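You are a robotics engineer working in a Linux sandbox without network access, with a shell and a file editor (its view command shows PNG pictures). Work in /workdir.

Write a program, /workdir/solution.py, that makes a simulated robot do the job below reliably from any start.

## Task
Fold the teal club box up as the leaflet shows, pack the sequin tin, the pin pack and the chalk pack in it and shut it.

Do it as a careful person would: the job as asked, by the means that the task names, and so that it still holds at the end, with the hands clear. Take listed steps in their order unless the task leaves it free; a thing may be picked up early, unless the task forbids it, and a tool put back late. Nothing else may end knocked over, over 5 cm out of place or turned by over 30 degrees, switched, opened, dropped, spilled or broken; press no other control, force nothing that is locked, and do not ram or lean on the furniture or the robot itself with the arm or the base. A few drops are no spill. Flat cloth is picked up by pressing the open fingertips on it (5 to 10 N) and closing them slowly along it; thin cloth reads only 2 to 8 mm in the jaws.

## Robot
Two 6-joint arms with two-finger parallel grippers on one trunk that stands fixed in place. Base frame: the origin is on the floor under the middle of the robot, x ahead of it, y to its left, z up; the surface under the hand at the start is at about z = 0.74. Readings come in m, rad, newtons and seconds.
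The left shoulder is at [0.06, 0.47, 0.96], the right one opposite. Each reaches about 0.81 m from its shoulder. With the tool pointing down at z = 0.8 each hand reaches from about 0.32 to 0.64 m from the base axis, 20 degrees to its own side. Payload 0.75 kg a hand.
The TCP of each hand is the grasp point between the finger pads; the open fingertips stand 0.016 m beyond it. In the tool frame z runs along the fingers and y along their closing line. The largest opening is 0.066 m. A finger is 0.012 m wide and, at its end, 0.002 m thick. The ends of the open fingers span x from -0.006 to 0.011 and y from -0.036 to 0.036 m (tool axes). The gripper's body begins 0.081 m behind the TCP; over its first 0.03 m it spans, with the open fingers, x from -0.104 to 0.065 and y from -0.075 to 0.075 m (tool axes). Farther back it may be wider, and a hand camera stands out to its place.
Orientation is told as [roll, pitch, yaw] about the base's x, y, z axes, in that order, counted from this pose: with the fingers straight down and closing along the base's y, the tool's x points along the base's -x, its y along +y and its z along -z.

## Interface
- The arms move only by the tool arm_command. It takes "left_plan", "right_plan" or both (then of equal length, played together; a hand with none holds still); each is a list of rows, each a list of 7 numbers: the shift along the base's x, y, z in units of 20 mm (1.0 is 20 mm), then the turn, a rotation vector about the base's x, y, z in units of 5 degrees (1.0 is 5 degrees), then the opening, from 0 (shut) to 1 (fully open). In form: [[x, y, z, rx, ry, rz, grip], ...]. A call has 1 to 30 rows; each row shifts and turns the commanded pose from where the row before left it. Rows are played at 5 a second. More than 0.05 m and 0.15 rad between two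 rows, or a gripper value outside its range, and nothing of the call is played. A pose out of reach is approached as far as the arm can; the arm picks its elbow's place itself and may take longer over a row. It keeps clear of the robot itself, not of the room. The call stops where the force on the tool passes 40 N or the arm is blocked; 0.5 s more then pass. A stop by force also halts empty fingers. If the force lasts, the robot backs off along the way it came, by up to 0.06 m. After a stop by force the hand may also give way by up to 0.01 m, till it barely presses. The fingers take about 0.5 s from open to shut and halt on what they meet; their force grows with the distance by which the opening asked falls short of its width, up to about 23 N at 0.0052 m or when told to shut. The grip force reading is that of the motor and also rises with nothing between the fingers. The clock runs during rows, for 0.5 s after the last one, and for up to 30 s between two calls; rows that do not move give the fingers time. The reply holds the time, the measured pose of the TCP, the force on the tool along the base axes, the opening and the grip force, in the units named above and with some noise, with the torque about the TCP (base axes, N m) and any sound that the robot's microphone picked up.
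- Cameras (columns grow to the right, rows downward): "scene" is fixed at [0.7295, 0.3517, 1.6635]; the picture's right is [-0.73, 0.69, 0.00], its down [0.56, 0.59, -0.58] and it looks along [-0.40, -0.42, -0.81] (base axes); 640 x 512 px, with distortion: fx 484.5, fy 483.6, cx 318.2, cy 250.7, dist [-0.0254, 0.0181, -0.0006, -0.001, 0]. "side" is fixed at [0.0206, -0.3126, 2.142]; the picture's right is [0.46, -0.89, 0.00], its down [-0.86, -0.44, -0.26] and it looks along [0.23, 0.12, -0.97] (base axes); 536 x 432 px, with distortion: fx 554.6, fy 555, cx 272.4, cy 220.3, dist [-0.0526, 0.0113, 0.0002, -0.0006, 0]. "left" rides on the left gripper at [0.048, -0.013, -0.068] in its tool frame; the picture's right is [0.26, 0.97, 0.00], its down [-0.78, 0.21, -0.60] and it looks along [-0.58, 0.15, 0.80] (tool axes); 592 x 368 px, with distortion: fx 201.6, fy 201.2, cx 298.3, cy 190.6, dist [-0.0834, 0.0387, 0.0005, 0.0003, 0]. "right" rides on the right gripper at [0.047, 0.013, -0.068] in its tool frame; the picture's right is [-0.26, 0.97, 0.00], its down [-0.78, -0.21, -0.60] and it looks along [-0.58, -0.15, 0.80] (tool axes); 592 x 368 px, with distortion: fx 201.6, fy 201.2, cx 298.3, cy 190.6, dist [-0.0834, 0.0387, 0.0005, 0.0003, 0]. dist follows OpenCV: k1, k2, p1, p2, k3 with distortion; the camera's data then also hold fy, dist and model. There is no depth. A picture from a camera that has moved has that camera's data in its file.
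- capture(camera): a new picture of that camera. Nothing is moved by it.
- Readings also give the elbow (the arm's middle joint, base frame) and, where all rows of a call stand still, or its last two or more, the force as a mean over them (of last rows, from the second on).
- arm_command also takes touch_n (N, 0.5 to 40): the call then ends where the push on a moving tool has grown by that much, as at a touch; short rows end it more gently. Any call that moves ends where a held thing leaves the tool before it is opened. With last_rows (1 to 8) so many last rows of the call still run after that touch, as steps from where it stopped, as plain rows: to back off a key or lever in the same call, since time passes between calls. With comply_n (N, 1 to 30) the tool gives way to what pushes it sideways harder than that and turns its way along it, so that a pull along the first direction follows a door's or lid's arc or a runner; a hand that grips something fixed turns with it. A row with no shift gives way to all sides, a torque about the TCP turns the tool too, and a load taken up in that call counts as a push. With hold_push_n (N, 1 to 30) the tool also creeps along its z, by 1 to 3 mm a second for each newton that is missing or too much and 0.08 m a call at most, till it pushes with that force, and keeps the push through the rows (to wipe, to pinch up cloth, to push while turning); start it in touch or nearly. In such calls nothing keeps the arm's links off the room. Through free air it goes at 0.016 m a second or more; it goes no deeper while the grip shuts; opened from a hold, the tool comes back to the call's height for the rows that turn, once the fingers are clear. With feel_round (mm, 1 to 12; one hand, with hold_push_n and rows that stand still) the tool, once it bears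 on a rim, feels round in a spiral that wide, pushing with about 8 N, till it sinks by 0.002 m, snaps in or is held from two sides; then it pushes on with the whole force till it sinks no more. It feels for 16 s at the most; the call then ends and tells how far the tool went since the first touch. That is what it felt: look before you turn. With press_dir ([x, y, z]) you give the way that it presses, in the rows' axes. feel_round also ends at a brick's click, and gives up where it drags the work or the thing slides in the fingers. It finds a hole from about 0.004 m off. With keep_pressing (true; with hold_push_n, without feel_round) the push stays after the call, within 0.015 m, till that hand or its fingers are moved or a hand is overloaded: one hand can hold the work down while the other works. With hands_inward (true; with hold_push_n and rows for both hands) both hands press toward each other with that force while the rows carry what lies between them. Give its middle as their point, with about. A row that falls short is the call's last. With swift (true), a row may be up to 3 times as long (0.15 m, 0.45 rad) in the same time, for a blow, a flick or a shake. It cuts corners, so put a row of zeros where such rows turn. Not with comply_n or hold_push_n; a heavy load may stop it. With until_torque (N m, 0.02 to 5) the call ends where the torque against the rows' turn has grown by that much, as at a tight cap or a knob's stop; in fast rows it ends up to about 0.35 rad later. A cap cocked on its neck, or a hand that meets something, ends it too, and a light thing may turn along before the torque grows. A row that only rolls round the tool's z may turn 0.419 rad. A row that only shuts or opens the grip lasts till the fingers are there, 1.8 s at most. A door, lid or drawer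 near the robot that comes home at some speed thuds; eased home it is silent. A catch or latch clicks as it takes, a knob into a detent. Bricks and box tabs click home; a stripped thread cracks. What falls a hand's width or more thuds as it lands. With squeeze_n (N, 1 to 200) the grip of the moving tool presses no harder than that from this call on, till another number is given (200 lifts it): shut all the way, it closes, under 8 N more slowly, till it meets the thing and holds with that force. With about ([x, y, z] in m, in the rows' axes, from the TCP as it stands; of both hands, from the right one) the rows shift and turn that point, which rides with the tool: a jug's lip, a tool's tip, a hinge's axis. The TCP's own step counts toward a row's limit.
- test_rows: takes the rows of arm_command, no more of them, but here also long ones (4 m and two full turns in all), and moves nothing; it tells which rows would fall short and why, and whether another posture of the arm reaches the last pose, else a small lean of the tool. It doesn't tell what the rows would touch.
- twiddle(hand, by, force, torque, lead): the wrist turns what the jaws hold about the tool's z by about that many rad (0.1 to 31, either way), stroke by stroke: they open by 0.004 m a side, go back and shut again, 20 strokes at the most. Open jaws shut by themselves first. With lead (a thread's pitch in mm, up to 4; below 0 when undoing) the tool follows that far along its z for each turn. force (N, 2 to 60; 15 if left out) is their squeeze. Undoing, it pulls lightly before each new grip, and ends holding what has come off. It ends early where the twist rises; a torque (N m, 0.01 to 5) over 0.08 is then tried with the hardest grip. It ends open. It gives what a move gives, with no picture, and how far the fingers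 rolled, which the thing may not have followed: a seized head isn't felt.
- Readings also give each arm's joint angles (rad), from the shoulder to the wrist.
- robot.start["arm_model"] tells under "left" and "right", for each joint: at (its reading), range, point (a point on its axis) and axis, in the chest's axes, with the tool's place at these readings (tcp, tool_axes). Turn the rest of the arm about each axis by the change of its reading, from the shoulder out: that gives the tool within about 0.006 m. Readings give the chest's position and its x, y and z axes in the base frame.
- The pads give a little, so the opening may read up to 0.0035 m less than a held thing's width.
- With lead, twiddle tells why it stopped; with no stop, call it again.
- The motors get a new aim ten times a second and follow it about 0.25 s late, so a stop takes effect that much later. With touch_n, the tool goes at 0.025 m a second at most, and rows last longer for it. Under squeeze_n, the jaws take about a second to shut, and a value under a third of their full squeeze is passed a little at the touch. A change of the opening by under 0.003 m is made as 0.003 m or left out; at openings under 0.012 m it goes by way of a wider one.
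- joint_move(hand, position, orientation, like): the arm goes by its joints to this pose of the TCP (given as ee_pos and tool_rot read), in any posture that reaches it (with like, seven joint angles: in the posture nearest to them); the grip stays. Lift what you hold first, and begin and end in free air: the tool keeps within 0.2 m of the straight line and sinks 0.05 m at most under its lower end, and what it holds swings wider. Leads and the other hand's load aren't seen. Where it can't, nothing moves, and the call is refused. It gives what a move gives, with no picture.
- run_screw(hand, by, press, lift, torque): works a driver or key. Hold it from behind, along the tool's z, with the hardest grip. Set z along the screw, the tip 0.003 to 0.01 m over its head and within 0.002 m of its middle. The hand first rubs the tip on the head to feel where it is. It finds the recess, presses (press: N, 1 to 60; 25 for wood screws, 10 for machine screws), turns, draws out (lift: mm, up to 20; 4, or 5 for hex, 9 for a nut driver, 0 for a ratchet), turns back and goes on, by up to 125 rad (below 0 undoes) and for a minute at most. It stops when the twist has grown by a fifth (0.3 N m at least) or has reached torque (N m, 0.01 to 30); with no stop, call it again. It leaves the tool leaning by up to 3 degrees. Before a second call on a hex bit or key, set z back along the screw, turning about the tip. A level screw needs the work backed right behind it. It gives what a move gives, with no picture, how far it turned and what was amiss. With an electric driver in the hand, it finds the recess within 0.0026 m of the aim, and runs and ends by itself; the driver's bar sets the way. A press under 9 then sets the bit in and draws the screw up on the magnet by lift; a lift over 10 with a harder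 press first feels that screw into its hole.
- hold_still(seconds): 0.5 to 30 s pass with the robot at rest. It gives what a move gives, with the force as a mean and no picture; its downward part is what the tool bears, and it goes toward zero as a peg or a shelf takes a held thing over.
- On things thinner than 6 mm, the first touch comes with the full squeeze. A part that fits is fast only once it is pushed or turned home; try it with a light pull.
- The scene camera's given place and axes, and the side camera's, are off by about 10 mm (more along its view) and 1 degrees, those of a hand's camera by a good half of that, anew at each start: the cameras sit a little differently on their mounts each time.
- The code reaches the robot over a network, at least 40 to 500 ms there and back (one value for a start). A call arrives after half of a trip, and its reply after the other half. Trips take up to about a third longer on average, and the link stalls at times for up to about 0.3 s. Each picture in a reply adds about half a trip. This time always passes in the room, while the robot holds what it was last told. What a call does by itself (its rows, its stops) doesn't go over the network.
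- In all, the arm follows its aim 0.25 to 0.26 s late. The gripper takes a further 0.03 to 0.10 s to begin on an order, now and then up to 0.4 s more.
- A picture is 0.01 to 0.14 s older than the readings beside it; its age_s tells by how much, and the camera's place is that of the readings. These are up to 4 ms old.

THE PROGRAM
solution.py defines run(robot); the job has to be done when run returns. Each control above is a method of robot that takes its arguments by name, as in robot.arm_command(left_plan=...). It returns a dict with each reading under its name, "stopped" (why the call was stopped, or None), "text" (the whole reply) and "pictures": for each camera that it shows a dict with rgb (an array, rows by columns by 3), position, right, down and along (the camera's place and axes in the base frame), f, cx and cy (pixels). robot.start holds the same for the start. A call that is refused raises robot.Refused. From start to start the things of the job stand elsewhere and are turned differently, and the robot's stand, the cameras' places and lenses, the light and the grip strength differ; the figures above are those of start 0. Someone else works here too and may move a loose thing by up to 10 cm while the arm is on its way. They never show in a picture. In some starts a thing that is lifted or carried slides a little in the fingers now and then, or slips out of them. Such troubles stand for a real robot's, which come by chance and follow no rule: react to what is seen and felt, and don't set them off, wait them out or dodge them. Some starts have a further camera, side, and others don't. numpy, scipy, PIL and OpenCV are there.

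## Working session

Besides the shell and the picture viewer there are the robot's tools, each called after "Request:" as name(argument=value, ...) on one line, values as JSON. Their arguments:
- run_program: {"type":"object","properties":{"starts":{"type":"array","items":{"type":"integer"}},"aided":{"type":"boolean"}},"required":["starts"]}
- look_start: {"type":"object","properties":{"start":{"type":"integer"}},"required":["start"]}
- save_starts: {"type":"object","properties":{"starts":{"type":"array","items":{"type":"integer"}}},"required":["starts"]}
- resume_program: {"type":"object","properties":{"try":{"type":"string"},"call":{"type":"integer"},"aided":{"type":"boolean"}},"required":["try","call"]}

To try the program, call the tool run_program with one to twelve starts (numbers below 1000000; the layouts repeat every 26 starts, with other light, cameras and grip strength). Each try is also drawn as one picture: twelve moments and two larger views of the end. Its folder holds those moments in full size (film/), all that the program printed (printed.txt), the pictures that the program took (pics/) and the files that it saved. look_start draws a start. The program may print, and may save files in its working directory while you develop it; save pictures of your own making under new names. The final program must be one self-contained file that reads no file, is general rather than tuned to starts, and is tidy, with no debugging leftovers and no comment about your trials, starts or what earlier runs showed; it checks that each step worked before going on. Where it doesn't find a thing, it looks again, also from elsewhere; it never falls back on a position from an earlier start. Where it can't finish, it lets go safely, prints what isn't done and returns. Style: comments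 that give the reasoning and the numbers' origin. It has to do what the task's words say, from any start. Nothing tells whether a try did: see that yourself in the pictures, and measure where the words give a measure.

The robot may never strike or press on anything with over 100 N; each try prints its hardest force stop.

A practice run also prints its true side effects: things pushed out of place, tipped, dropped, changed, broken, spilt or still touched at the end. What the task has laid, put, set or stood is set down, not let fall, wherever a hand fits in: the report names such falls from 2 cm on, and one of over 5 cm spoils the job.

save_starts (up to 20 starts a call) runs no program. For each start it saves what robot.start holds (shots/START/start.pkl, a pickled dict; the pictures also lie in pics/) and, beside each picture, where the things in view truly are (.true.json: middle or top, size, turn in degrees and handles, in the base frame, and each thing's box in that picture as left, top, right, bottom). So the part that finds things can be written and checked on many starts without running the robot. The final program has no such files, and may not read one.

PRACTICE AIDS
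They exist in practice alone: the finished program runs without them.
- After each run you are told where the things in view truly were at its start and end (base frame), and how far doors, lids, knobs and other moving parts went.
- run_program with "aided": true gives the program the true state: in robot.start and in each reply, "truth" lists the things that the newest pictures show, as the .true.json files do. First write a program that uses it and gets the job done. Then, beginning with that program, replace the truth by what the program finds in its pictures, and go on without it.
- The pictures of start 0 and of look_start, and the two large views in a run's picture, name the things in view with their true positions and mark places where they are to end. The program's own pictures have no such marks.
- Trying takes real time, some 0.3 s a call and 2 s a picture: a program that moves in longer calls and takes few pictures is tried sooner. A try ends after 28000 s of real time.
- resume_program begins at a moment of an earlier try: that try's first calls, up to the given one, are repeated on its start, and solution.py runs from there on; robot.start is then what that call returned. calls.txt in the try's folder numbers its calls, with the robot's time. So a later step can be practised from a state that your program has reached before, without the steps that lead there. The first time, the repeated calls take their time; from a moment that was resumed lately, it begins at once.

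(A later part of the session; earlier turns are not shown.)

Request:
run_program(starts=[23], aided=true)

```text
start 23: the program ran to its end; ended at 42 s after 27 calls; force stops 0; side effects: club box lid is still touched; picture: runs/016_start23/film.png
truly, at the start (base frame, m): teal club box middle [0.392, -0.147, 0.741], turned -6.0 degrees; sequin tin middle [0.557, -0.383, 0.75], turned -59.0 degrees; teal club box inside top [0.392, -0.145, 0.743], turned -6.0 degrees; pin pack middle [0.311, -0.419, 0.75], turned -86.0 degrees; chalk pack middle [0.303, 0.243, 0.749], turned -34.0 degrees; teal club box left lid wing middle [0.313, 0.071, 0.741], turned to 0.0 degrees (shut 90.0, open 0.0); teal club box left back ear middle [0.293, -0.031, 0.741], turned to 0.0 degrees (shut 90.0, open 0.0); teal club box lid middle [0.413, 0.058, 0.741], turned to 0.0 degrees (shut 90.0, open 0.0); teal club box back wall middle [0.403, -0.042, 0.741], turned to -0.0 degrees (shut 90.0, open 0.0); teal club box inner wall middle [0.376, -0.306, 0.741], turned to 0.0 degrees (shut 90.0, open 0.0); teal club box left side middle [0.282, -0.136, 0.741], turned to 0.0 degrees (shut 90.0, open 0.0); teal club box lid flap middle [0.423, 0.154, 0.741], turned to 0.0 degrees (shut 90.0, open 0.0); teal club box wall top middle [0.378, -0.28, 0.741], turned to -0.0 degrees (shut 90.0, open 0.0); teal club box front wall middle [0.381, -0.252, 0.741], turned to -0.0 degrees (shut 90.0, open 0.0); teal club box right front ear middle [0.491, -0.265, 0.741], turned to -0.0 degrees (shut 90.0, open 0.0); teal club box right lid wing middle [0.513, 0.051, 0.741], turned to 0.0 degrees (shut 90.0, open 0.0)
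truly, at the end (base frame, m): teal club box middle [0.391, -0.148, 0.742], turned -6.0 degrees; sequin tin middle [0.557, -0.383, 0.75], turned -59.0 degrees; teal club box inside top [0.392, -0.146, 0.743], turned -6.0 degrees; pin pack middle [0.311, -0.419, 0.75], turned -86.0 degrees; chalk pack middle [0.303, 0.243, 0.749], turned -34.0 degrees; teal club box lid middle [0.412, 0.057, 0.741], turned to 0.0 degrees (shut 90.0, open 0.0); teal club box back wall middle [0.402, -0.043, 0.741], turned to -0.0 degrees (shut 90.0, open 0.0); teal club box right lid wing middle [0.513, 0.05, 0.742], turned to 0.0 degrees (shut 90.0, open 0.0); teal club box left lid wing middle [0.313, 0.071, 0.742], turned to 0.1 degrees (shut 90.0, open 0.0); teal club box lid flap middle [0.422, 0.153, 0.741], turned to 0.0 degrees (shut 90.0, open 0.0); teal club box left back ear middle [0.292, -0.032, 0.742], turned to -0.0 degrees (shut 90.0, open 0.0); teal club box right back ear middle [0.512, -0.054, 0.742], turned to -0.0 degrees (shut 90.0, open 0.0); teal club box left side middle [0.281, -0.137, 0.741], turned to 0.0 degrees (shut 90.0, open 0.0); teal club box right side middle [0.502, -0.159, 0.742], turned to -0.0 degrees (shut 90.0, open 0.0); teal club box front wall middle [0.381, -0.253, 0.742], turned to -0.0 degrees (shut 90.0, open 0.0); teal club box left front ear middle [0.271, -0.243, 0.742], turned to 0.0 degrees (shut 90.0, open 0.0)
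truly, parts that move: teal club box left lid wing turns from 90 (shut) to 0 (open) degrees: 0 at the start, 0 to 0.1 on the way, 0.1 at the end; teal club box left back ear turns from 90 (shut) to 0 (open) degrees: 0 at the start, 0 to 0 on the way, -0 at the end; teal club box lid turns from 90 (shut) to 0 (open) degrees: 0 at the start, 0 to 0 on the way, 0 at the end; teal club box back wall turns from 90 (shut) to 0 (open) degrees: -0 at the start, -0 to -0 on the way, -0 at the end; teal club box inner wall turns from 90 (shut) to 0 (open) degrees: 0 at the start, 0 to 0 on the way, 0 at the end; teal club box left side turns from 90 (shut) to 0 (open) degrees: 0 at the start, 0 to 0 on the way, 0 at the end; teal club box lid flap turns from 90 (shut) to 0 (open) degrees: 0 at the start, 0 to 14.4 on the way, 0 at the end; teal club box wall top turns from 90 (shut) to 0 (open) degrees: -0 at the start, -0 to -0 on the way, -0 at the end
```

```bash
cd /workdir; cat $(ls -d runs/* | tail -1)/out.txt
```

```text
hold 12s tip -3.1 189.6 6.1 | miss -3.6 -0.9 -0.7 | F 4 7 19 |  | box 391.8 -147.4 -5.8 0.0
== theta 15 push 8 [35.1 38.4 94.3 19.9 41.6 14.8] 2.2
down 17s tip 0.6 328.0 5.6 | miss -0.2 0.5 -0.0 | F 1 0 1 | 0.0
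land 20s tip 0.2 323.9 1.4 | miss -0.5 1.4 0.8 | F -4 12 9 | 0.0
lift 21s tip 0.5 323.7 1.5 | miss -0.6 1.2 0.9 | F -2 11 -1 | 0.0
lift 22s tip 0.8 323.9 1.7 | miss -0.5 1.2 -1.0 | F -1 10 -2 | 0.2
lift 23s tip 0.9 323.8 1.9 | miss -0.4 1.2 -2.8 | F 2 9 -2 | 0.4
lift 24s tip 0.7 324.1 3.2 | miss -0.6 1.6 -3.5 | F 2 8 -2 | 2.3
lift 24s tip 0.0 324.2 4.0 | miss -0.4 1.8 -4.7 | F 2 8 -3 | 3.9
lift 26s tip -0.1 324.3 6.5 | miss -0.4 2.1 -4.3 | F 1 8 -3 | 7.1
lift 27s tip -0.1 323.9 8.0 | miss -0.5 2.2 -4.8 | F 1 8 -3 | 9.3
lift 28s tip -0.1 323.6 10.1 | miss -0.4 2.5 -4.8 | F 2 9 -4 | 12.3
lift 29s tip -0.3 323.4 11.7 | miss -0.7 3.2 -5.2 | F 2 8 -4 | 14.4
lift 30s tip -12.6 295.4 19.4 | miss -13.0 -23.9 0.4 | F -0 1 -2 | 0.0
off 31s tip -0.0 334.3 29.7 | miss -0.3 -0.9 -0.9 | F 3 -2 -1 | 0.0
== theta 10 push 8 [ 38.6  79.   11.3   5.4  98.1 -56.9] -0.7
STOP None ['left hand out of reach, approached as far as the arm can: row 5 (row 5: joint 2 at its end (1 is at the shoulder); short by 0.011 m and 0.0 rad)']
down 38s tip 101.7 257.3 29.4 | miss 0.0 -0.0 -0.0 | F -3 2 2 | 0.0 left hand out of reach, approached as far as the arm can: row 5 (row 5: joint 2 at its end (1 is at the shoulder); short by 0.011 m and 0.0 rad)
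STOP None ['left hand out of reach, approached as far as the arm can: row 1 (row 1: joint 2 at its end (1 is at the shoulder); short by 0.009 m and 0.017 rad)']
land 39s tip 100.6 257.6 20.8 | miss 0.0 -0.0 -0.0 | F -3 0 2 | 0.0 left hand out of reach, approached as far as the arm can: row 1 (row 1: joint 2 at its end (1 is at the shoulder); short by 0.009 m and 0.017 rad)
STOP None ['left hand out of reach, approached as far as the arm can: row 1 (row 1: joint 2 at its end (1 is at the shoulder); short by 0.022 m and 0.052 rad)']
lift 40s tip 90.9 250.0 13.9 | miss 0.0 -0.0 -0.0 | F -1 1 1 | 0.0 left hand out of reach, approached as far as the arm can: row 1 (row 1: joint 2 at its end (1 is at the shoulder); short by 0.022 m and 0.052 rad)
STOP None ['left hand out of reach, approached as far as the arm can: row 2 (row 2: joint 2 at its end (1 is at the shoulder); short by 0.003 m and 0.017 rad)']
off 42s tip 102.0 250.8 60.9 | miss 0.0 -0.0 -0.0 | F -10 7 2 | 0.0 left hand out of reach, approached as far as the arm can: row 2 (row 2: joint 2 at its end (1 is at the shoulder); short by 0.003 m and 0.017 rad)
```

```bash
cd /workdir; ls dev runs | head -80; wc -l dev/*.py
```

```text
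dev:
a_kin.py
arms0.py
b_rig.py
box0.py
c_box.py
cal1.py
cal2.py
cam.py
e_plan.py
exp0.py
grip1.py
k1.py
kin.py
lag1.py
lag2.py
lag3.py
lay.py
mont.py
old
outl.py
outl_lib.py
t1.py
t2.py
t3.py
t_lib.py
util.py
x_dbg.py

runs:
003_start3
004_start24
005_start24
006_start24
007_start24
008_start24
009_start24
010_start24
011_start11
011_start12
011_start23
012_start11
013_start23
014_start23
015_start23
016_start23
  152 dev/a_kin.py
   35 dev/arms0.py
  143 dev/b_rig.py
   19 dev/box0.py
   87 dev/c_box.py
   20 dev/cal1.py
   38 dev/cal2.py
   16 dev/cam.py
   39 dev/e_plan.py
   23 dev/exp0.py
   20 dev/grip1.py
   15 dev/k1.py
   36 dev/kin.py
   10 dev/lag1.py
   19 dev/lag2.py
   13 dev/lag3.py
   11 dev/lay.py
   15 dev/mont.py
   55 dev/outl.py
   40 dev/outl_lib.py
   22 dev/t1.py
   71 dev/t2.py
   17 dev/t3.py
   51 dev/t_lib.py
   11 dev/util.py
   26 dev/x_dbg.py
 1004 total
```

```bash
cd /workdir/dev; cat a_kin.py b_rig.py
```

```text
import cv2
import numpy as np
from scipy.ndimage import map_coordinates
from scipy.optimize import least_squares
from scipy.spatial.transform import Rotation

rad, deg, norm = np.radians, np.degrees, np.linalg.norm
MM = 1e-3
UP = np.array([0., 0., 1.])
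TABLE = 0.74


def vec(*values):
    return np.array(values, float)


def unit(v):
    return v / (norm(v, axis=-1, keepdims=True) + 1e-12)


def spin(rotation_vector):
    return Rotation.from_rotvec(rotation_vector).as_matrix()


def turn_between(first, second):
    """The rotation vector, in base axes, that takes the first orientation to the second."""
    return Rotation.from_matrix(second @ np.swapaxes(first, -1, -2)).as_rotvec()


def about(axis, angle):
    """Rotation matrices about the coordinate axis 0, 1 or 2, for an array of angles."""
    i, j = (axis + 1) % 3, (axis + 2) % 3
    matrix = np.zeros(np.shape(angle) + (3, 3))
    matrix[..., axis, axis] = 1
    matrix[..., i, i] = matrix[..., j, j] = np.cos(angle)
    matrix[..., j, i] = np.sin(angle)
    matrix[..., i, j] = -np.sin(angle)
    return matrix


def steps(first, last, step):
    """Evenly spaced values from first to last, both included, at most step apart."""
    return np.linspace(first, last, int(np.ceil(np.abs(np.subtract(last, first)).max() / step - 1e-9)) + 1)


def tool_axes(pointing, closing):
    """Tool orientation with the fingers along pointing and the jaws' line nearest to closing."""
    z = unit(np.asarray(pointing, float))
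    y = unit(closing - z * (z @ closing))
    return np.column_stack([np.cross(y, z), y, z])


def leaning(heading, tilt):
    """The direction that is tilt degrees off straight down, toward the level direction heading."""
    return unit(heading * vec(1, 1, 0)) * np.sin(rad(tilt)) - UP * np.cos(rad(tilt))


# ---------------------------------------------------------------- the arms

# Link lengths and joint ranges as robot.start["arm_model"] gives them.
UPPER_ARM, ELBOW_OFFSET, FOREARM, TOOL = np.hypot(.3, .06), np.arctan2(.06, .3), .3, .1997
JOINT_LOW = vec(-3.054, -1.815, .035, -3.054, -1.833, -3.054)
JOINT_HIGH = vec(3.054, 1.2217, 3.107, 3.054, 2.199, 3.054)
FLANGE = np.array([[0, 0, 1.], [0, 1, 0], [-1, 0, 0]])
DOWN = np.diag([-1., 1, -1])
FULL_OPENING = .0659
FINGERTIP = vec(.0025, 0, .016)
TIP_HALF = vec(.0066, .0023)

# The servos: stiffness (N m / rad), the band in which friction holds a joint (rad),
# and the sag for each N m of the arm's own weight (rad).
STIFFNESS = vec(65, 240, 210, 65, 50, 12)
DEAD_BAND = rad([.22, .66, .33, .12, .1, .33])
SAG = rad([0, .14, .15, .6, .5, 0])

# The gripper as balls (x, y, z, radius; mm, tool axes). A finger's y counts from its pad.
FINGER_BALLS = np.array([[2, 2, 11, 4], [2, 4, 0, 7], [1, 8, -18, 11], [-9, 13, -40, 13], [12, 13, -40, 13],
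                         [-13, 15, -60, 16], [16, 15, -58, 17]]) * MM
BODY_BALLS = np.array([[-2, y, -88, 21] for y in (-58, -29, 0, 29, 58)]
                      + [[-5, 0, -117, 31], [0, 0, -160, 32], [0, 0, -200, 30], [53, 0, -84, 22],
                         [-50, 0, -123, 15], [-87, -9, -116, 29], [-87, 9, -116, 29]]) * MM
LINK_SHARES = np.linspace(.15, 1, 7)[:, None]
BALL_RADII = np.r_[FINGER_BALLS[:, 3], FINGER_BALLS[:, 3], BODY_BALLS[:, 3], [.03] * 7, [.04] * 7]
FINGERS = np.arange(len(BALL_RADII)) < 2 * len(FINGER_BALLS)


class Chain:
    """Kinematics of one arm. The left arm is the right one's mirror image. All work on arrays of poses."""

    def __init__(self, name):
        self.name = name
        self.mirror = vec(1, -1 if name == 'left' else 1, 1)
        self.shoulder = vec(.06, -.47, .96) * self.mirror

    def links(self, q):
        """Elbow, wrist, TCP and tool axes for the joint angles q."""
        q = np.moveaxis(np.asarray(q), -1, 0)
        waist = about(2, q[0])
        elbow = (waist @ about(1, q[1] + ELBOW_OFFSET))[..., 2] * UPPER_ARM
        axes = waist @ about(1, q[1] + q[2] - np.pi / 2)
        wrist = elbow + axes[..., 0] * FOREARM
        axes = axes @ about(0, q[3]) @ about(1, q[4]) @ about(0, q[5]) @ FLANGE
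        places = [p * self.mirror + self.shoulder for p in (elbow, wrist, wrist + axes[..., 2] * TOOL)]
        return *places, axes * np.outer(self.mirror, self.mirror)

    def pose(self, q):
        return self.links(q)[2:]

    def point(self, q, on_tool=FINGERTIP):
        place, axes = self.pose(q)
        return place + (axes @ np.asarray(on_tool)[..., None])[..., 0]

    def solve(self, place, axes):
        """Joint angles with the elbow up and the wrist bent down; a pose beyond reach gives a straight elbow."""
        axes = axes * np.outer(self.mirror, self.mirror)
        x, y, z = np.moveaxis((place - self.shoulder) * self.mirror - axes[..., 2] * TOOL, -1, 0)
        span = np.clip(np.sqrt(x * x + y * y + z * z), .02, UPPER_ARM + FOREARM - 1e-9)
        q0 = np.arctan2(y, x)
        q1 = (np.arctan2(np.hypot(x, y), z) - ELBOW_OFFSET
              - np.arccos((UPPER_ARM ** 2 + span ** 2 - FOREARM ** 2) / (2 * UPPER_ARM * span)))
        q2 = ELBOW_OFFSET + np.arccos((span ** 2 - UPPER_ARM ** 2 - FOREARM ** 2) / (2 * UPPER_ARM * FOREARM))
        m = np.swapaxes(about(2, q0) @ about(1, q1 + q2 - np.pi / 2), -1, -2) @ axes @ FLANGE.T
        return np.stack([q0, q1, q2, np.arctan2(m[..., 1, 0], -m[..., 2, 0]), np.arccos(np.clip(m[..., 0, 0], -1, 1)),
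                         np.arctan2(m[..., 0, 1], m[..., 0, 2])], -1)

    def torques(self, q, force, on_tool=FINGERTIP):
        """Joint torques with which a point of the tool pushes with that force."""
        here = self.point(q, on_tool)
        return np.stack([np.sum((self.point(q + nudge, on_tool) - here) * force, -1) / 1e-6
                         for nudge in np.eye(6) * 1e-6], -1)

    def sag(self, q):
        """How far the joints hang below their aim; the masses are 0.8, 0.7 and 0.9 kg for the three links."""
        def energy(angles):
            elbow, wrist, _, axes = self.links(angles)
            return 9.81 * ((.8 * .7 + .7 * .45) * elbow + (.7 * .55 + .9) * wrist + .9 * .11 * axes[..., 2])[..., 2]
        return SAG * np.stack([(energy(q) - energy(q + nudge)) / 1e-6 for nudge in np.eye(6) * 1e-6], -1)

    def balls(self, q, opening):
        """Centres of the balls that stand for the arm, in the order of BALL_RADII."""
        elbow, wrist, place, axes = (a[..., None, :] if a.ndim == np.ndim(q) else a for a in self.links(q))
        finger = FINGER_BALLS[:, :3] + np.asarray(opening)[..., None, None] * vec(0, .5, 0)
        hand = [place + part @ np.swapaxes(axes, -1, -2) for part in (finger, finger * vec(1, -1, 1), BODY_BALLS[:, :3])]
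        return np.concatenate(hand + [wrist + LINK_SHARES * (elbow - wrist),
                                      elbow + LINK_SHARES * (self.shoulder - elbow)], -2)


def joint_room(q):
    """The least room (rad) to a joint's limit, to the straight elbow or to the straight wrist, where control is poor."""
    low = np.maximum(JOINT_LOW, [-9, -9, ELBOW_OFFSET + .17, -2.2, .15, -9])
    high = np.minimum(JOINT_HIGH, [9, 9, 9, 2.2, 9, 9])
    return np.minimum(q - low, high - q).min()


class Trouble(Exception):
    """A step could not be done; the text tells which."""


class Path:
    """What one arm does row by row: its true joint angles, the torques it exerts there, and the jaws' opening."""

    def __init__(self, q, opening, torque=0.):
        self.q = np.atleast_2d(q)
        self.opening = np.broadcast_to(opening, len(self.q))
        self.torque = np.broadcast_to(torque, self.q.shape)

    def __len__(self):
        return len(self.q)

    def __add__(self, other):
        return Path(np.r_[self.q, other.q], np.r_[self.opening, other.opening], np.r_[self.torque, other.torque])

    def __getitem__(self, rows):
        return Path(self.q[rows], self.opening[rows], self.torque[rows])

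    def held(self, rows):
        """The same with its last row kept up for so many more."""
        return self[np.minimum(np.arange(len(self) + rows), len(self) - 1)]


def pad(finger, opening):
    """The tip of the finger on the tool's +y (1) or -y side (-1), or the point between the tips (0)."""
    return FINGERTIP + np.multiply.outer(opening, vec(0, finger / 2, 0))


class Arm(Chain):
    """One arm with what is known of its errors. Its q is the true posture; its aim is in the readings' terms."""

    def __init__(self, name, reading):
        super().__init__(name)
        self.zero = np.zeros(6)       # true joint angles less the readings
        self.mount = np.zeros(6)      # the hand camera's true place and turn less the given ones, in tool axes
        self.read(reading)
        self.aim = self.read_place, DOWN
        self.aim_doubt = vec(1, 0)    # how much of the next miss is put down to the aim's place and to its turn
        self.goal = Path(self.q, FULL_OPENING)
        self.heading = np.zeros(6)    # the way each joint last went, against its friction
        self.trim = np.zeros(6)

    def read(self, reading):
        self.read_place = vec(*reading[self.name + '_ee_pos'])
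        self.read_axes = Rotation.from_euler('xyz', reading[self.name + '_tool_rot']).as_matrix() @ DOWN
        self.opening = reading[self.name + '_opening']
        self.force = vec(*reading[self.name + '_force'])

    @property
    def q(self):
        return self.solve(self.read_place, self.read_axes) + self.zero

    def trace(self, points, axes, opening, force=np.zeros(3), finger=0):
        """The path on which a fingertip, by its lowest corner, passes the points and pushes with that force."""
        points = np.atleast_2d(points)
        axes = np.broadcast_to(axes, (len(points), 3, 3))
        tip = pad(finger, opening)
        corner = np.abs(axes[:, 2, :2]) @ TIP_HALF[:, None] * UP
        q = self.solve(points + corner - (axes @ tip[..., None])[..., 0], axes)
        return Path(q, opening, self.torques(q, force, tip))

    def rows(self, path):
        """The rows of arm_command for a path. Each joint is aimed past its goal by its sag, its friction and the
        twist that the wanted torque takes."""
        aims, last = [], self.goal.q[-1] + self.goal.torque[-1] / STIFFNESS
        for q, torque in zip(path.q, path.torque):
            wanted = q + torque / STIFFNESS
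            self.heading = np.clip(self.heading + (wanted - last) / rad(.08), -1, 1)
            aims.append(wanted + self.heading * DEAD_BAND)
            last = wanted
        places, axes = self.pose(aims - self.zero - self.sag(path.q) + self.trim)
        places, axes = np.r_[[self.aim[0]], places], np.r_[[self.aim[1]], axes]
        self.aim, self.goal = (places[-1], axes[-1]), path[-1:]
        return np.c_[np.diff(places, axis=0) / .02, deg(turn_between(axes[:-1], axes[1:])) / 5,
                     np.clip(path.opening / FULL_OPENING, 0, 1)]

    def learn_aim(self):
        """The true aim is not told at the start or after a stop. A miss in free air shows how far off ours is."""
        (place, axes), (goal, goal_axes) = self.pose(self.q), self.pose(self.goal.q[-1])
        self.aim = (self.aim[0] + self.aim_doubt[0] * (place - goal),
                    spin(self.aim_doubt[1] * turn_between(goal_axes, axes)) @ self.aim[1])
        self.aim_doubt = np.maximum(self.aim_doubt / (1 + self.aim_doubt), .08)


class Rig:
    """Both arms."""

    def __init__(self, robot):
        self.robot = robot
        self.reply = robot.start
        self.arms = {name: Arm(name, robot.start) for name in ('left', 'right')}

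    def other(self, arm):
        return self.arms['left' if arm.name == 'right' else 'right']

    def take(self, reply):
        self.reply = reply
        for arm in self.arms.values():
            arm.read(reply)

    def play(self, paths, **options):
        """Plays the arms' paths together and tells whether they ran to their end."""
        length = max(map(len, paths.values()))
        plans = {arm: arm.rows(path.held(length - len(path))) for arm, path in paths.items()}
        # A row may go 0.05 m and 0.15 rad, which is 2.5 and 1.72 in its units; longer ones are split.
        parts = np.ceil(np.max([np.maximum(norm(p[:, :3], axis=1) / 2.45, norm(p[:, 3:6], axis=1) / 1.68)
                                for p in plans.values()] + [np.ones(length)], axis=0)).astype(int)
        plans = {arm: np.repeat(np.c_[p[:, :6] / parts[:, None], p[:, 6]], parts, axis=0) for arm, p in plans.items()}
        for first in range(0, parts.sum(), 30):
            self.take(self.robot.arm_command(**{arm.name + '_plan': plan[first:first + 30].tolist()
                                                for arm, plan in plans.items()}, **options))
            if self.reply['stopped'] or 'out of reach' in self.reply['text']:
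                log('STOP', self.reply['stopped'], odd(self.reply))
                for arm in self.arms.values():
                    arm.aim, arm.aim_doubt = (arm.read_place, arm.read_axes), vec(1, 1)
                    arm.goal = Path(arm.q, arm.goal.opening)
                return False
        return True

    def settle(self, arm, within=.6 * MM, tries=3):
        """Brings an arm that is in free air onto its goal."""
        for _ in range(tries):
            miss = arm.goal.q[-1] - arm.q
            if norm(arm.point(arm.goal.q[-1]) - arm.point(arm.q)) < within:
                break
            # A joint that has to turn back must cross its dead band first.
            back = (np.abs(miss) > rad(.06)) & (miss * arm.heading < 0)
            arm.heading = np.where(back, np.sign(miss), arm.heading)
            arm.trim = arm.trim + np.where(back, -.3, .8) * miss
            self.play({arm: arm.goal})


def swing(first, last, opening, pace=1.):
    """The path straight through joint space; at pace 1 a row turns no joint by more than 0.09 rad, the wrist's roll by
    0.14 rad."""
    rows = np.ceil((np.abs(last - first) / vec(.08, .08, .09, .14, .12, .14)).max() / pace) + 1
    share = np.arange(1, rows + 1)[:, None] / rows
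    return Path(first + (last - first) * share, opening)
```

```bash
cd /workdir/dev; cat c_box.py e_plan.py x_dbg.py t_lib.py t3.py
```

```text
# ---------------------------------------------------------------- the box

CARD = 3 * MM
CREASE_STOP = 140


def mirrored(outline):
    return [(-x, y) for x, y in outline[::-1]]


def symmetric(half):
    return half + mirrored(half)


# The flat blank in mm, measured from pictures: x to its right, y toward the lid, the origin in the base's middle.
# Each panel has its parent, a point on its crease, the direction away from the crease, and its outline.
PANELS = {
    'base': (None, (0, 0), (0, 1), symmetric([(86.5, -81.6), (86.5, 81.6)])),
    'front': ('base', (0, -81.6), (0, -1), symmetric([(85, -129.6), (85, -81.6)])),
    'top': ('front', (0, -129.6), (0, -1), symmetric([(83, -136.4), (83, -129.6)])),
    'inner': ('top', (0, -136.4), (0, -1), symmetric([(30, -182.5), (32, -185), (63, -185), (65, -182.5),
                                                      (81.5, -182.5), (81.5, -136.4)])),
    'back': ('base', (0, 81.6), (0, 1), symmetric([(85, 81.6), (85, 129.6)])),
    'lid': ('back', (0, 129.6), (0, 1), symmetric([(82, 129.6), (82, 282.5)])),
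    'flap': ('lid', (0, 282.5), (0, 1), symmetric([(77, 282.5), (65, 322)])),
    'right side': ('base', (86.5, 0), (1, 0), [(86.5, -78.3), (134.5, -78.3), (134.5, 78.3), (86.5, 78.3)]),
    'right front ear': ('right side', (88.5, -78.3), (0, -1),
                        [(88.5, -78.3), (88.5, -137), (122.5, -137), (133, -118), (133, -78.3)]),
    'right back ear': ('right side', (88.5, 78.3), (0, 1),
                       [(88.5, 78.3), (133, 78.3), (133, 113), (122.5, 132), (88.5, 132)]),
    'right wing': ('lid', (82, 0), (1, 0),
                   [(82, 132.5), (91, 140), (101, 150), (112, 162), (121, 177), (121, 261), (82, 276.5)]),
}
PANELS.update({name.replace('right', 'left'): (parent.replace('right', 'left'), (-crease[0], crease[1]),
                                               (-away[0], away[1]), mirrored(outline))
               for name, (parent, crease, away, outline) in PANELS.items() if 'right' in name})
OUTLINES = {name: np.array(panel[3]) * MM for name, panel in PANELS.items()}


class Box:
    """Where the box is (x, y of the base's middle, yaw in degrees) and how far each crease is folded (degrees)."""

    def __init__(self, state):
        self.state = {name: 0. for name in PANELS} | state
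        self.axes = about(2, rad(self.state['yaw']))
        self.middle = vec(self.state['x'], self.state['y'], TABLE + CARD / 2)
        self.frames = {'base': (self.axes, self.middle)}

    def changed(self, changes):
        return Box(self.state | changes)

    def frame(self, name):
        """Rotation and shift that take a panel from its place in the flat blank to the base frame."""
        if name not in self.frames:
            parent, crease, away, _ = PANELS[name]
            axes, shift = self.frame(parent)
            fold = about(1, -away[0] * rad(self.state[name])) if away[0] else about(0, away[1] * rad(self.state[name]))
            crease = vec(*crease, 0) * MM
            self.frames[name] = axes @ fold, shift + axes @ (crease - fold @ crease)
        return self.frames[name]

    def at(self, name, x, y, z=0):
        """The point of a panel at x, y of the flat blank, z off the card's middle toward its inner face (mm)."""
        axes, shift = self.frame(name)
        return shift + axes @ vec(x, y, z) * MM

    def away(self, name):
        return self.frame(name)[0] @ vec(*PANELS[name][2], 0)

    def inward(self, name):
        return self.frame(name)[0][:, 2]

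    def corners(self, name):
        axes, shift = self.frame(name)
        return OUTLINES[name] @ axes[:, :2].T + shift

    def distance(self, points, without=()):
        """Distance from the points to the nearest panel, each taken as the rectangle round it."""
        least = np.inf
        for name in PANELS.keys() - set(without):
            axes, shift = self.frame(name)
            local = (points - shift) @ axes
            inside = np.clip(local, [*OUTLINES[name].min(0), -CARD / 2], [*OUTLINES[name].max(0), CARD / 2])
            least = np.minimum(least, norm(local - inside, axis=-1))
        return least


# ---------------------------------------------------------------- keeping clear

PLATE_FRONT, PLATE_TOP = .185, .835
FINGER_TIPS = FINGERS & (BALL_RADII < .012)
UPPER_ARM_BALLS = np.arange(len(BALL_RADII)) >= len(BALL_RADII) - len(LINK_SHARES)


def room_gap(balls):
    """Each ball's distance from the table, the robot's plate, the leaflet's stand and the far left of the table."""
    x, y, z = np.moveaxis(balls, -1, 0)
    table = np.where(FINGERS, 1, z - TABLE)
    plate = np.where(UPPER_ARM_BALLS, 1, np.hypot(np.maximum(x - PLATE_FRONT, 0), np.maximum(z - PLATE_TOP, 0)))
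    leaflet = np.maximum((.60 - x) * .87 + (z - TABLE) * .5, np.abs(y + .12) - .30)
    return np.minimum(np.minimum(table, plate), leaflet) - BALL_RADII


def arm_gap(first, second):
    """The least distance between two sets of balls, each for any number of postures."""
    first, second = first.reshape(-1, 1, len(BALL_RADII), 1, 3), second.reshape(1, -1, 1, len(BALL_RADII), 3)
    return (norm(first - second, axis=-1) - BALL_RADII - BALL_RADII[:, None]).min()


def ease(arm, path, box, touching=FINGERS):
    """How comfortable a path is: 1 with ample room everywhere, 0 at the least room that is allowed."""
    balls = arm.balls(path.q, path.opening)
    return min(joint_room(path.q) / .25, (room_gap(balls).min() - .006) / .025,
               ((box.distance(balls) - BALL_RADII)[..., ~touching].min() - .002) / .015)


def grips(pointing, reference, count=4):
    """Tool orientations with that pointing, rolled in even steps from jaws along reference."""
    first = tool_axes(pointing, reference)
    return [first @ about(2, 2 * np.pi * k / count) for k in range(count)]


def level(azimuth):
    return vec(np.cos(rad(azimuth)), np.sin(rad(azimuth)), 0)
import builtins, pickle, time
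_f = open('out.txt', 'w')
np.set_printoptions(precision=1, suppress=True, linewidth=220)
def log(*a, **k): builtins.print(*[round(x, 1) if isinstance(x, float) else x for x in a], **k, file=_f, flush=True)
def odd(r): return [l[:200] for l in r['text'].split('\n') if not l.startswith(('left_', 'right_', 'chest', 'time', 'left joints', 'right joints'))] or ''
NAMES = {n: n for n in PANELS if n != 'base'} | {'front': 'front wall', 'top': 'wall top', 'inner': 'inner wall', 'back': 'back wall', 'flap': 'lid flap', 'left wing': 'left lid wing', 'right wing': 'right lid wing'}
TRUTH = {}
def truth(r):
    TRUTH.update({t['name'].replace('teal club box ', ''): t for t in r.get('truth') or []}); return TRUTH
def true_box(r):
    T = truth(r); b = T['teal club box']; now = {t['name'].replace('teal club box ', '') for t in r.get('truth') or []}
    st = {n: T[m]['now'] for n, m in NAMES.items() if m in T} | {'x': b['centre'][0], 'y': b['centre'][1], 'yaw': b['yaw']}
    use = [n for n in NAMES if NAMES[n] in now and PANELS[n][0] == 'base']
    if use:
        def res(x):
            B = Box(st | dict(zip(('x', 'y', 'yaw'), x)))
            return np.concatenate([(B.at(n, *PANELS[n][1]) - T[NAMES[n]]['pivot'])[:2] for n in use] + [x[:2] - b['centre'][:2], [(x[2] - b['yaw']) * .001]])
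        st |= dict(zip(('x', 'y', 'yaw'), least_squares(res, [st['x'], st['y'], st['yaw']], x_scale=[.001, .001, 1]).x))
    return Box(st)
def say(rig, tag, arm, names=(), finger=0, last=[None]):
    T = truth(rig.reply); B = true_box(rig.reply); g = arm.goal; tip = pad(finger, g.opening[-1]); loc = lambda p: (p - B.middle) @ B.axes * 1000 + [0, 0, 1.5]
    c = lambda v: ' '.join('%.1f' % x for x in v); now = vec(B.state['x'] * 1000, B.state['y'] * 1000, B.state['yaw'], T['teal club box']['tilt'])
    moved = last[0] is None or np.abs(now - last[0]).max() > .9
    if moved: last[0] = now
    p = loc(arm.point(arm.q, pad(finger, arm.opening)))
    log(tag, '%.0fs' % rig.reply['time_s'], 'tip', c(p), '| miss', c(p - loc(arm.point(g.q[-1], tip))), '| F', ' '.join('%.0f' % x for x in arm.force @ B.axes), '|', c([B.state[n] for n in names]), *(['| box', c(now)] if moved else []), *odd(rig.reply))
def travel(rig,a,q,op,via=None):
    a.trim=np.zeros(6); q0=a.goal.q[-1]; P=None
    for q1 in (via or [])+[q]:
        s=swing(q0,q1,op); P=s if P is None else P+s; q0=q1
    rig.play({a:P}); a.learn_aim()
def lifted(a,q,z):
    p,R=a.pose(q); return a.solve(vec(p[0],p[1],max(p[2],z)),R)
def over(rig,a,q,op): travel(rig,a,q,op,[lifted(a,a.goal.q[-1],.85),lifted(a,q,.85)])
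def look(rig,c='side'):
    r=rig.robot.capture(camera=c); truth(r); return r
def stroke_a(arm,box,name,spot,axes,finger,op,top=55,push=7):
    n=box.away(name); p0=box.at(name,*spot,-1.5)
    down=arm.trace(steps(p0+n*.005+UP*.06,p0+n*.005+UP*.005,.012),axes,op,finger=finger)
    land=arm.trace([p0+n*.005+UP*.002,p0+n*.005,p0+n*.004],axes,op,np.outer([0,1,1],-UP*3),finger)
    land+=arm.trace(steps(p0+n*.003,p0,.001),axes,op,-UP*3+np.outer([.3,.6,1,1],-n*push),finger)
    bs=[box.changed({name:a}) for a in steps(0,top,2.5)]
    arc=arm.trace([b.at(name,*spot,-1.5) for b in bs],axes,op,np.array([-b.away(name)*push+b.inward(name)*min(2.5,.8+.04*b.state[name]) for b in bs]),finger)
    return down,land,arc
def stroke_b(arm,box,name,spot,axes,finger,op,start,deep=.013):
    n=-box.changed({name:0}).away(name); P=[];F=[]
    for a in steps(start,142,4):
        b=box.changed({name:a}); e=b.at(name,*spot,-1.5); z=unit(axes[:,2]-b.away(name)*0)
        z=leaning(n,15)
        d=z if z@b.inward(name)>0 or a<60 else -b.away(name)
        p=e+d*deep; p[2]=max(p[2],TABLE); P.append(p); F.append(b.inward(name)*3)
    return arm.trace(P,axes,op,np.array(F),finger)
def choose(rig,box,worker,name,spot,holds,theta=15):
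    holder=rig.other(worker); n=box.away(name); side=np.cross(UP,n); W=[];H=[]
    for lean in(0,-10,10,-20,20):
        for f in(1,-1):
            z=unit(leaning(-n,theta)+side*np.tan(rad(lean))); ax=tool_axes(z,n*f)
            d,l,a=stroke_a(worker,box,name,spot,ax,f,.04); P=d[:1]+l[-1:]+a[::8]+stroke_b(worker,box,name,spot,ax,f,.04,15)[::6]
            e=ease(worker,P,box)
            if e>0: W.append((min(e,1)-abs(lean)*.01,ax,f,worker.balls(P.q,P.opening),lean))
    for hp in holds:
        p=box.at(*hp,1.5)
        for az in range(0,360,20):
            for tl in(15,25,35,45):
                for ax in grips(leaning(level(az),tl),level(az+90)):
                    P=holder.trace([p,p+UP*.06],ax,0.); e=ease(holder,P,box)
                    if e>0: H.append((min(e,1)-tl*.004,p,ax,holder.balls(P.q[:1],0.),(hp,az,tl)))
    sc,w,h=max(((w[0]+h[0]+min((arm_gap(w[3],h[3])-.015)/.025,1)*1.5,w,h) for w in W for h in H),key=lambda t:t[0])
    log('chose',name,len(W),len(H),sc,w[0],w[2],w[4],h[0],h[4],arm_gap(w[3],h[3])*1000)
    return w,h
def begin(robot,park=True):
    rig=Rig(robot); L,R=rig.arms['left'],rig.arms['right']; truth(robot.start)
    L.zero=rad([.1,-.1,.1,-1.3,1.1,3.8]); R.zero=rad([-1.1,-.3,.3,3,-.1,-.5])
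    for a in (L,R): a.goal=Path(a.q,FULL_OPENING)
    if park:
        for a in(L,R): travel(rig,a,a.trace(vec(.36,-.3,.92)*a.mirror,tool_axes(-UP,vec(0,1,0)),0).q[0],0.)
    return rig,L,R
def run(robot):
    rig,L,R=begin(robot); box=true_box(look(rig)); name,spot='flap',(0,322); n=box.away(name)
    p=box.at('lid',0,190,1.5); hx=tool_axes(leaning(level(60),35),level(150))
    over(rig,R,R.trace(p+UP*.06,hx,0.).q[0],0.); rig.play({R:R.trace(steps(p+UP*.06,p,.01),hx,0.)+R.trace([p]*3,hx,0.,np.outer([.3,.7,1],-UP*20))}); say(rig,'hold',R)
    op=.04
    for name,spot,theta,push,f in(('flap',(0,322),15,8,1),('right wing',(121,240),10,8,1)):
        n=box.away(name); p0=box.at(name,*spot,-1.5)
        ax=max((tool_axes(leaning(-n,theta),n*f) for f in(1,-1)),key=lambda ax:joint_room(L.trace(p0,ax,op).q)); f=np.sign(ax[:,1]@n)
        d,l,a=stroke_a(L,box,name,spot,ax,f,op,push=push); log('== theta',theta,'push',push,deg(l.q[-1]),ease(L,l,box))
        over(rig,L,d.q[0],op); rig.play({L:d}); rig.settle(L); look(rig,'left'); say(rig,'down',L,[name],f)
        rig.play({L:l}); say(rig,'land',L,[name],f)
        for z in range(0,30,2):
            b=box.changed({name:deg(np.arcsin(z/39))})
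            rig.play({L:L.trace(b.at(name,*spot,-1.5),ax,op,-n*push,f)}); say(rig,'lift',L,[name],f)
            if z==8: look(rig,'left')
            if L.force@n<1.5: break
        rig.play({L:L.trace(steps(p0+UP*.03,p0+n*.012+UP*.03,.005),ax,op,finger=f)}); say(rig,'off',L,[name],f)
```

```bash
cd /workdir; ls start0/pics shots/23 shots/23/pics runs/016_start23 runs/016_start23/*/ | head -80; cat runs/016_start23/out.txt; cat runs/016_start23/calls.txt | head -50
```

```text
runs/016_start23:
calls.txt
film
film.png
out.txt
pics
printed.txt
solution.py

runs/016_start23/film/:
00_0s.png
01_6s.png
02_6s.png
03_12s.png
04_17s.png
05_23s.png
06_23s.png
07_28s.png
08_36s.png
09_42s.png
10_42s.png
11_42s.png

runs/016_start23/pics/:
000_left.json
000_left.png
000_right.json
000_right.png
000_scene.json
000_scene.png
000_side.json
000_side.png
004_side.json
004_side.png
010_left.json
010_left.png
019_left.json
019_left.png
030_left.json
030_left.png

shots/23:
pics
start.pkl

shots/23/pics:
000_left.json
000_left.png
000_left.true.json
000_right.json
000_right.png
000_right.true.json
000_scene.json
000_scene.png
000_scene.true.json
000_side.json
000_side.png
000_side.true.json

start0/pics:
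000_left.json
000_left.png
000_right.json
000_right.png
000_scene.json
000_scene.png
000_side.json
000_side.png
hold 12s tip -3.1 189.6 6.1 | miss -3.6 -0.9 -0.7 | F 4 7 19 |  | box 391.8 -147.4 -5.8 0.0
== theta 15 push 8 [35.1 38.4 94.3 19.9 41.6 14.8] 2.2
down 17s tip 0.6 328.0 5.6 | miss -0.2 0.5 -0.0 | F 1 0 1 | 0.0
land 20s tip 0.2 323.9 1.4 | miss -0.5 1.4 0.8 | F -4 12 9 | 0.0
lift 21s tip 0.5 323.7 1.5 | miss -0.6 1.2 0.9 | F -2 11 -1 | 0.0
lift 22s tip 0.8 323.9 1.7 | miss -0.5 1.2 -1.0 | F -1 10 -2 | 0.2
lift 23s tip 0.9 323.8 1.9 | miss -0.4 1.2 -2.8 | F 2 9 -2 | 0.4
lift 24s tip 0.7 324.1 3.2 | miss -0.6 1.6 -3.5 | F 2 8 -2 | 2.3
lift 24s tip 0.0 324.2 4.0 | miss -0.4 1.8 -4.7 | F 2 8 -3 | 3.9
lift 26s tip -0.1 324.3 6.5 | miss -0.4 2.1 -4.3 | F 1 8 -3 | 7.1
lift 27s tip -0.1 323.9 8.0 | miss -0.5 2.2 -4.8 | F 1 8 -3 | 9.3
lift 28s tip -0.1 323.6 10.1 | miss -0.4 2.5 -4.8 | F 2 9 -4 | 12.3
lift 29s tip -0.3 323.4 11.7 | miss -0.7 3.2 -5.2 | F 2 8 -4 | 14.4
lift 30s tip -12.6 295.4 19.4 | miss -13.0 -23.9 0.4 | F -0 1 -2 | 0.0
off 31s tip -0.0 334.3 29.7 | miss -0.3 -0.9 -0.9 | F 3 -2 -1 | 0.0
== theta 10 push 8 [ 38.6  79.   11.3   5.4  98.1 -56.9] -0.7
STOP None ['left hand out of reach, approached as far as the arm can: row 5 (row 5: joint 2 at its end (1 is at the shoulder); short by 0.011 m and 0.0 rad)']
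down 38s tip 101.7 257.3 29.4 | miss 0.0 -0.0 -0.0 | F -3 2 2 | 0.0 left hand out of reach, approached as far as the arm can: row 5 (row 5: joint 2 at its end (1 is at the shoulder); short by 0.011 m and 0.0 rad)
STOP None ['left hand out of reach, approached as far as the arm can: row 1 (row 1: joint 2 at its end (1 is at the shoulder); short by 0.009 m and 0.017 rad)']
land 39s tip 100.6 257.6 20.8 | miss 0.0 -0.0 -0.0 | F -3 0 2 | 0.0 left hand out of reach, approached as far as the arm can: row 1 (row 1: joint 2 at its end (1 is at the shoulder); short by 0.009 m and 0.017 rad)
STOP None ['left hand out of reach, approached as far as the arm can: row 1 (row 1: joint 2 at its end (1 is at the shoulder); short by 0.022 m and 0.052 rad)']
lift 40s tip 90.9 250.0 13.9 | miss 0.0 -0.0 -0.0 | F -1 1 1 | 0.0 left hand out of reach, approached as far as the arm can: row 1 (row 1: joint 2 at its end (1 is at the shoulder); short by 0.022 m and 0.052 rad)
STOP None ['left hand out of reach, approached as far as the arm can: row 2 (row 2: joint 2 at its end (1 is at the shoulder); short by 0.003 m and 0.017 rad)']
off 42s tip 102.0 250.8 60.9 | miss 0.0 -0.0 -0.0 | F -10 7 2 | 0.0 left hand out of reach, approached as far as the arm can: row 2 (row 2: joint 2 at its end (1 is at the shoulder); short by 0.003 m and 0.017 rad)
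1 3.5 s arm_command
2 5.6 s arm_command
3 5.8 s capture
4 9.5 s arm_command
5 12.3 s arm_command
6 15.2 s arm_command
7 17.2 s arm_command
8 17.4 s capture
9 19.7 s arm_command
10 20.7 s arm_command
11 21.6 s arm_command
12 22.6 s arm_command
13 23.5 s arm_command
14 24.5 s arm_command
15 24.7 s capture
16 25.8 s arm_command
17 26.8 s arm_command
18 27.7 s arm_command
19 28.7 s arm_command
20 29.6 s arm_command
21 31.2 s arm_command
22 36.4 s arm_command
23 38.1 s arm_command
24 38.4 s capture
25 39.4 s arm_command
26 40.4 s arm_command
27 41.5 s arm_command
```

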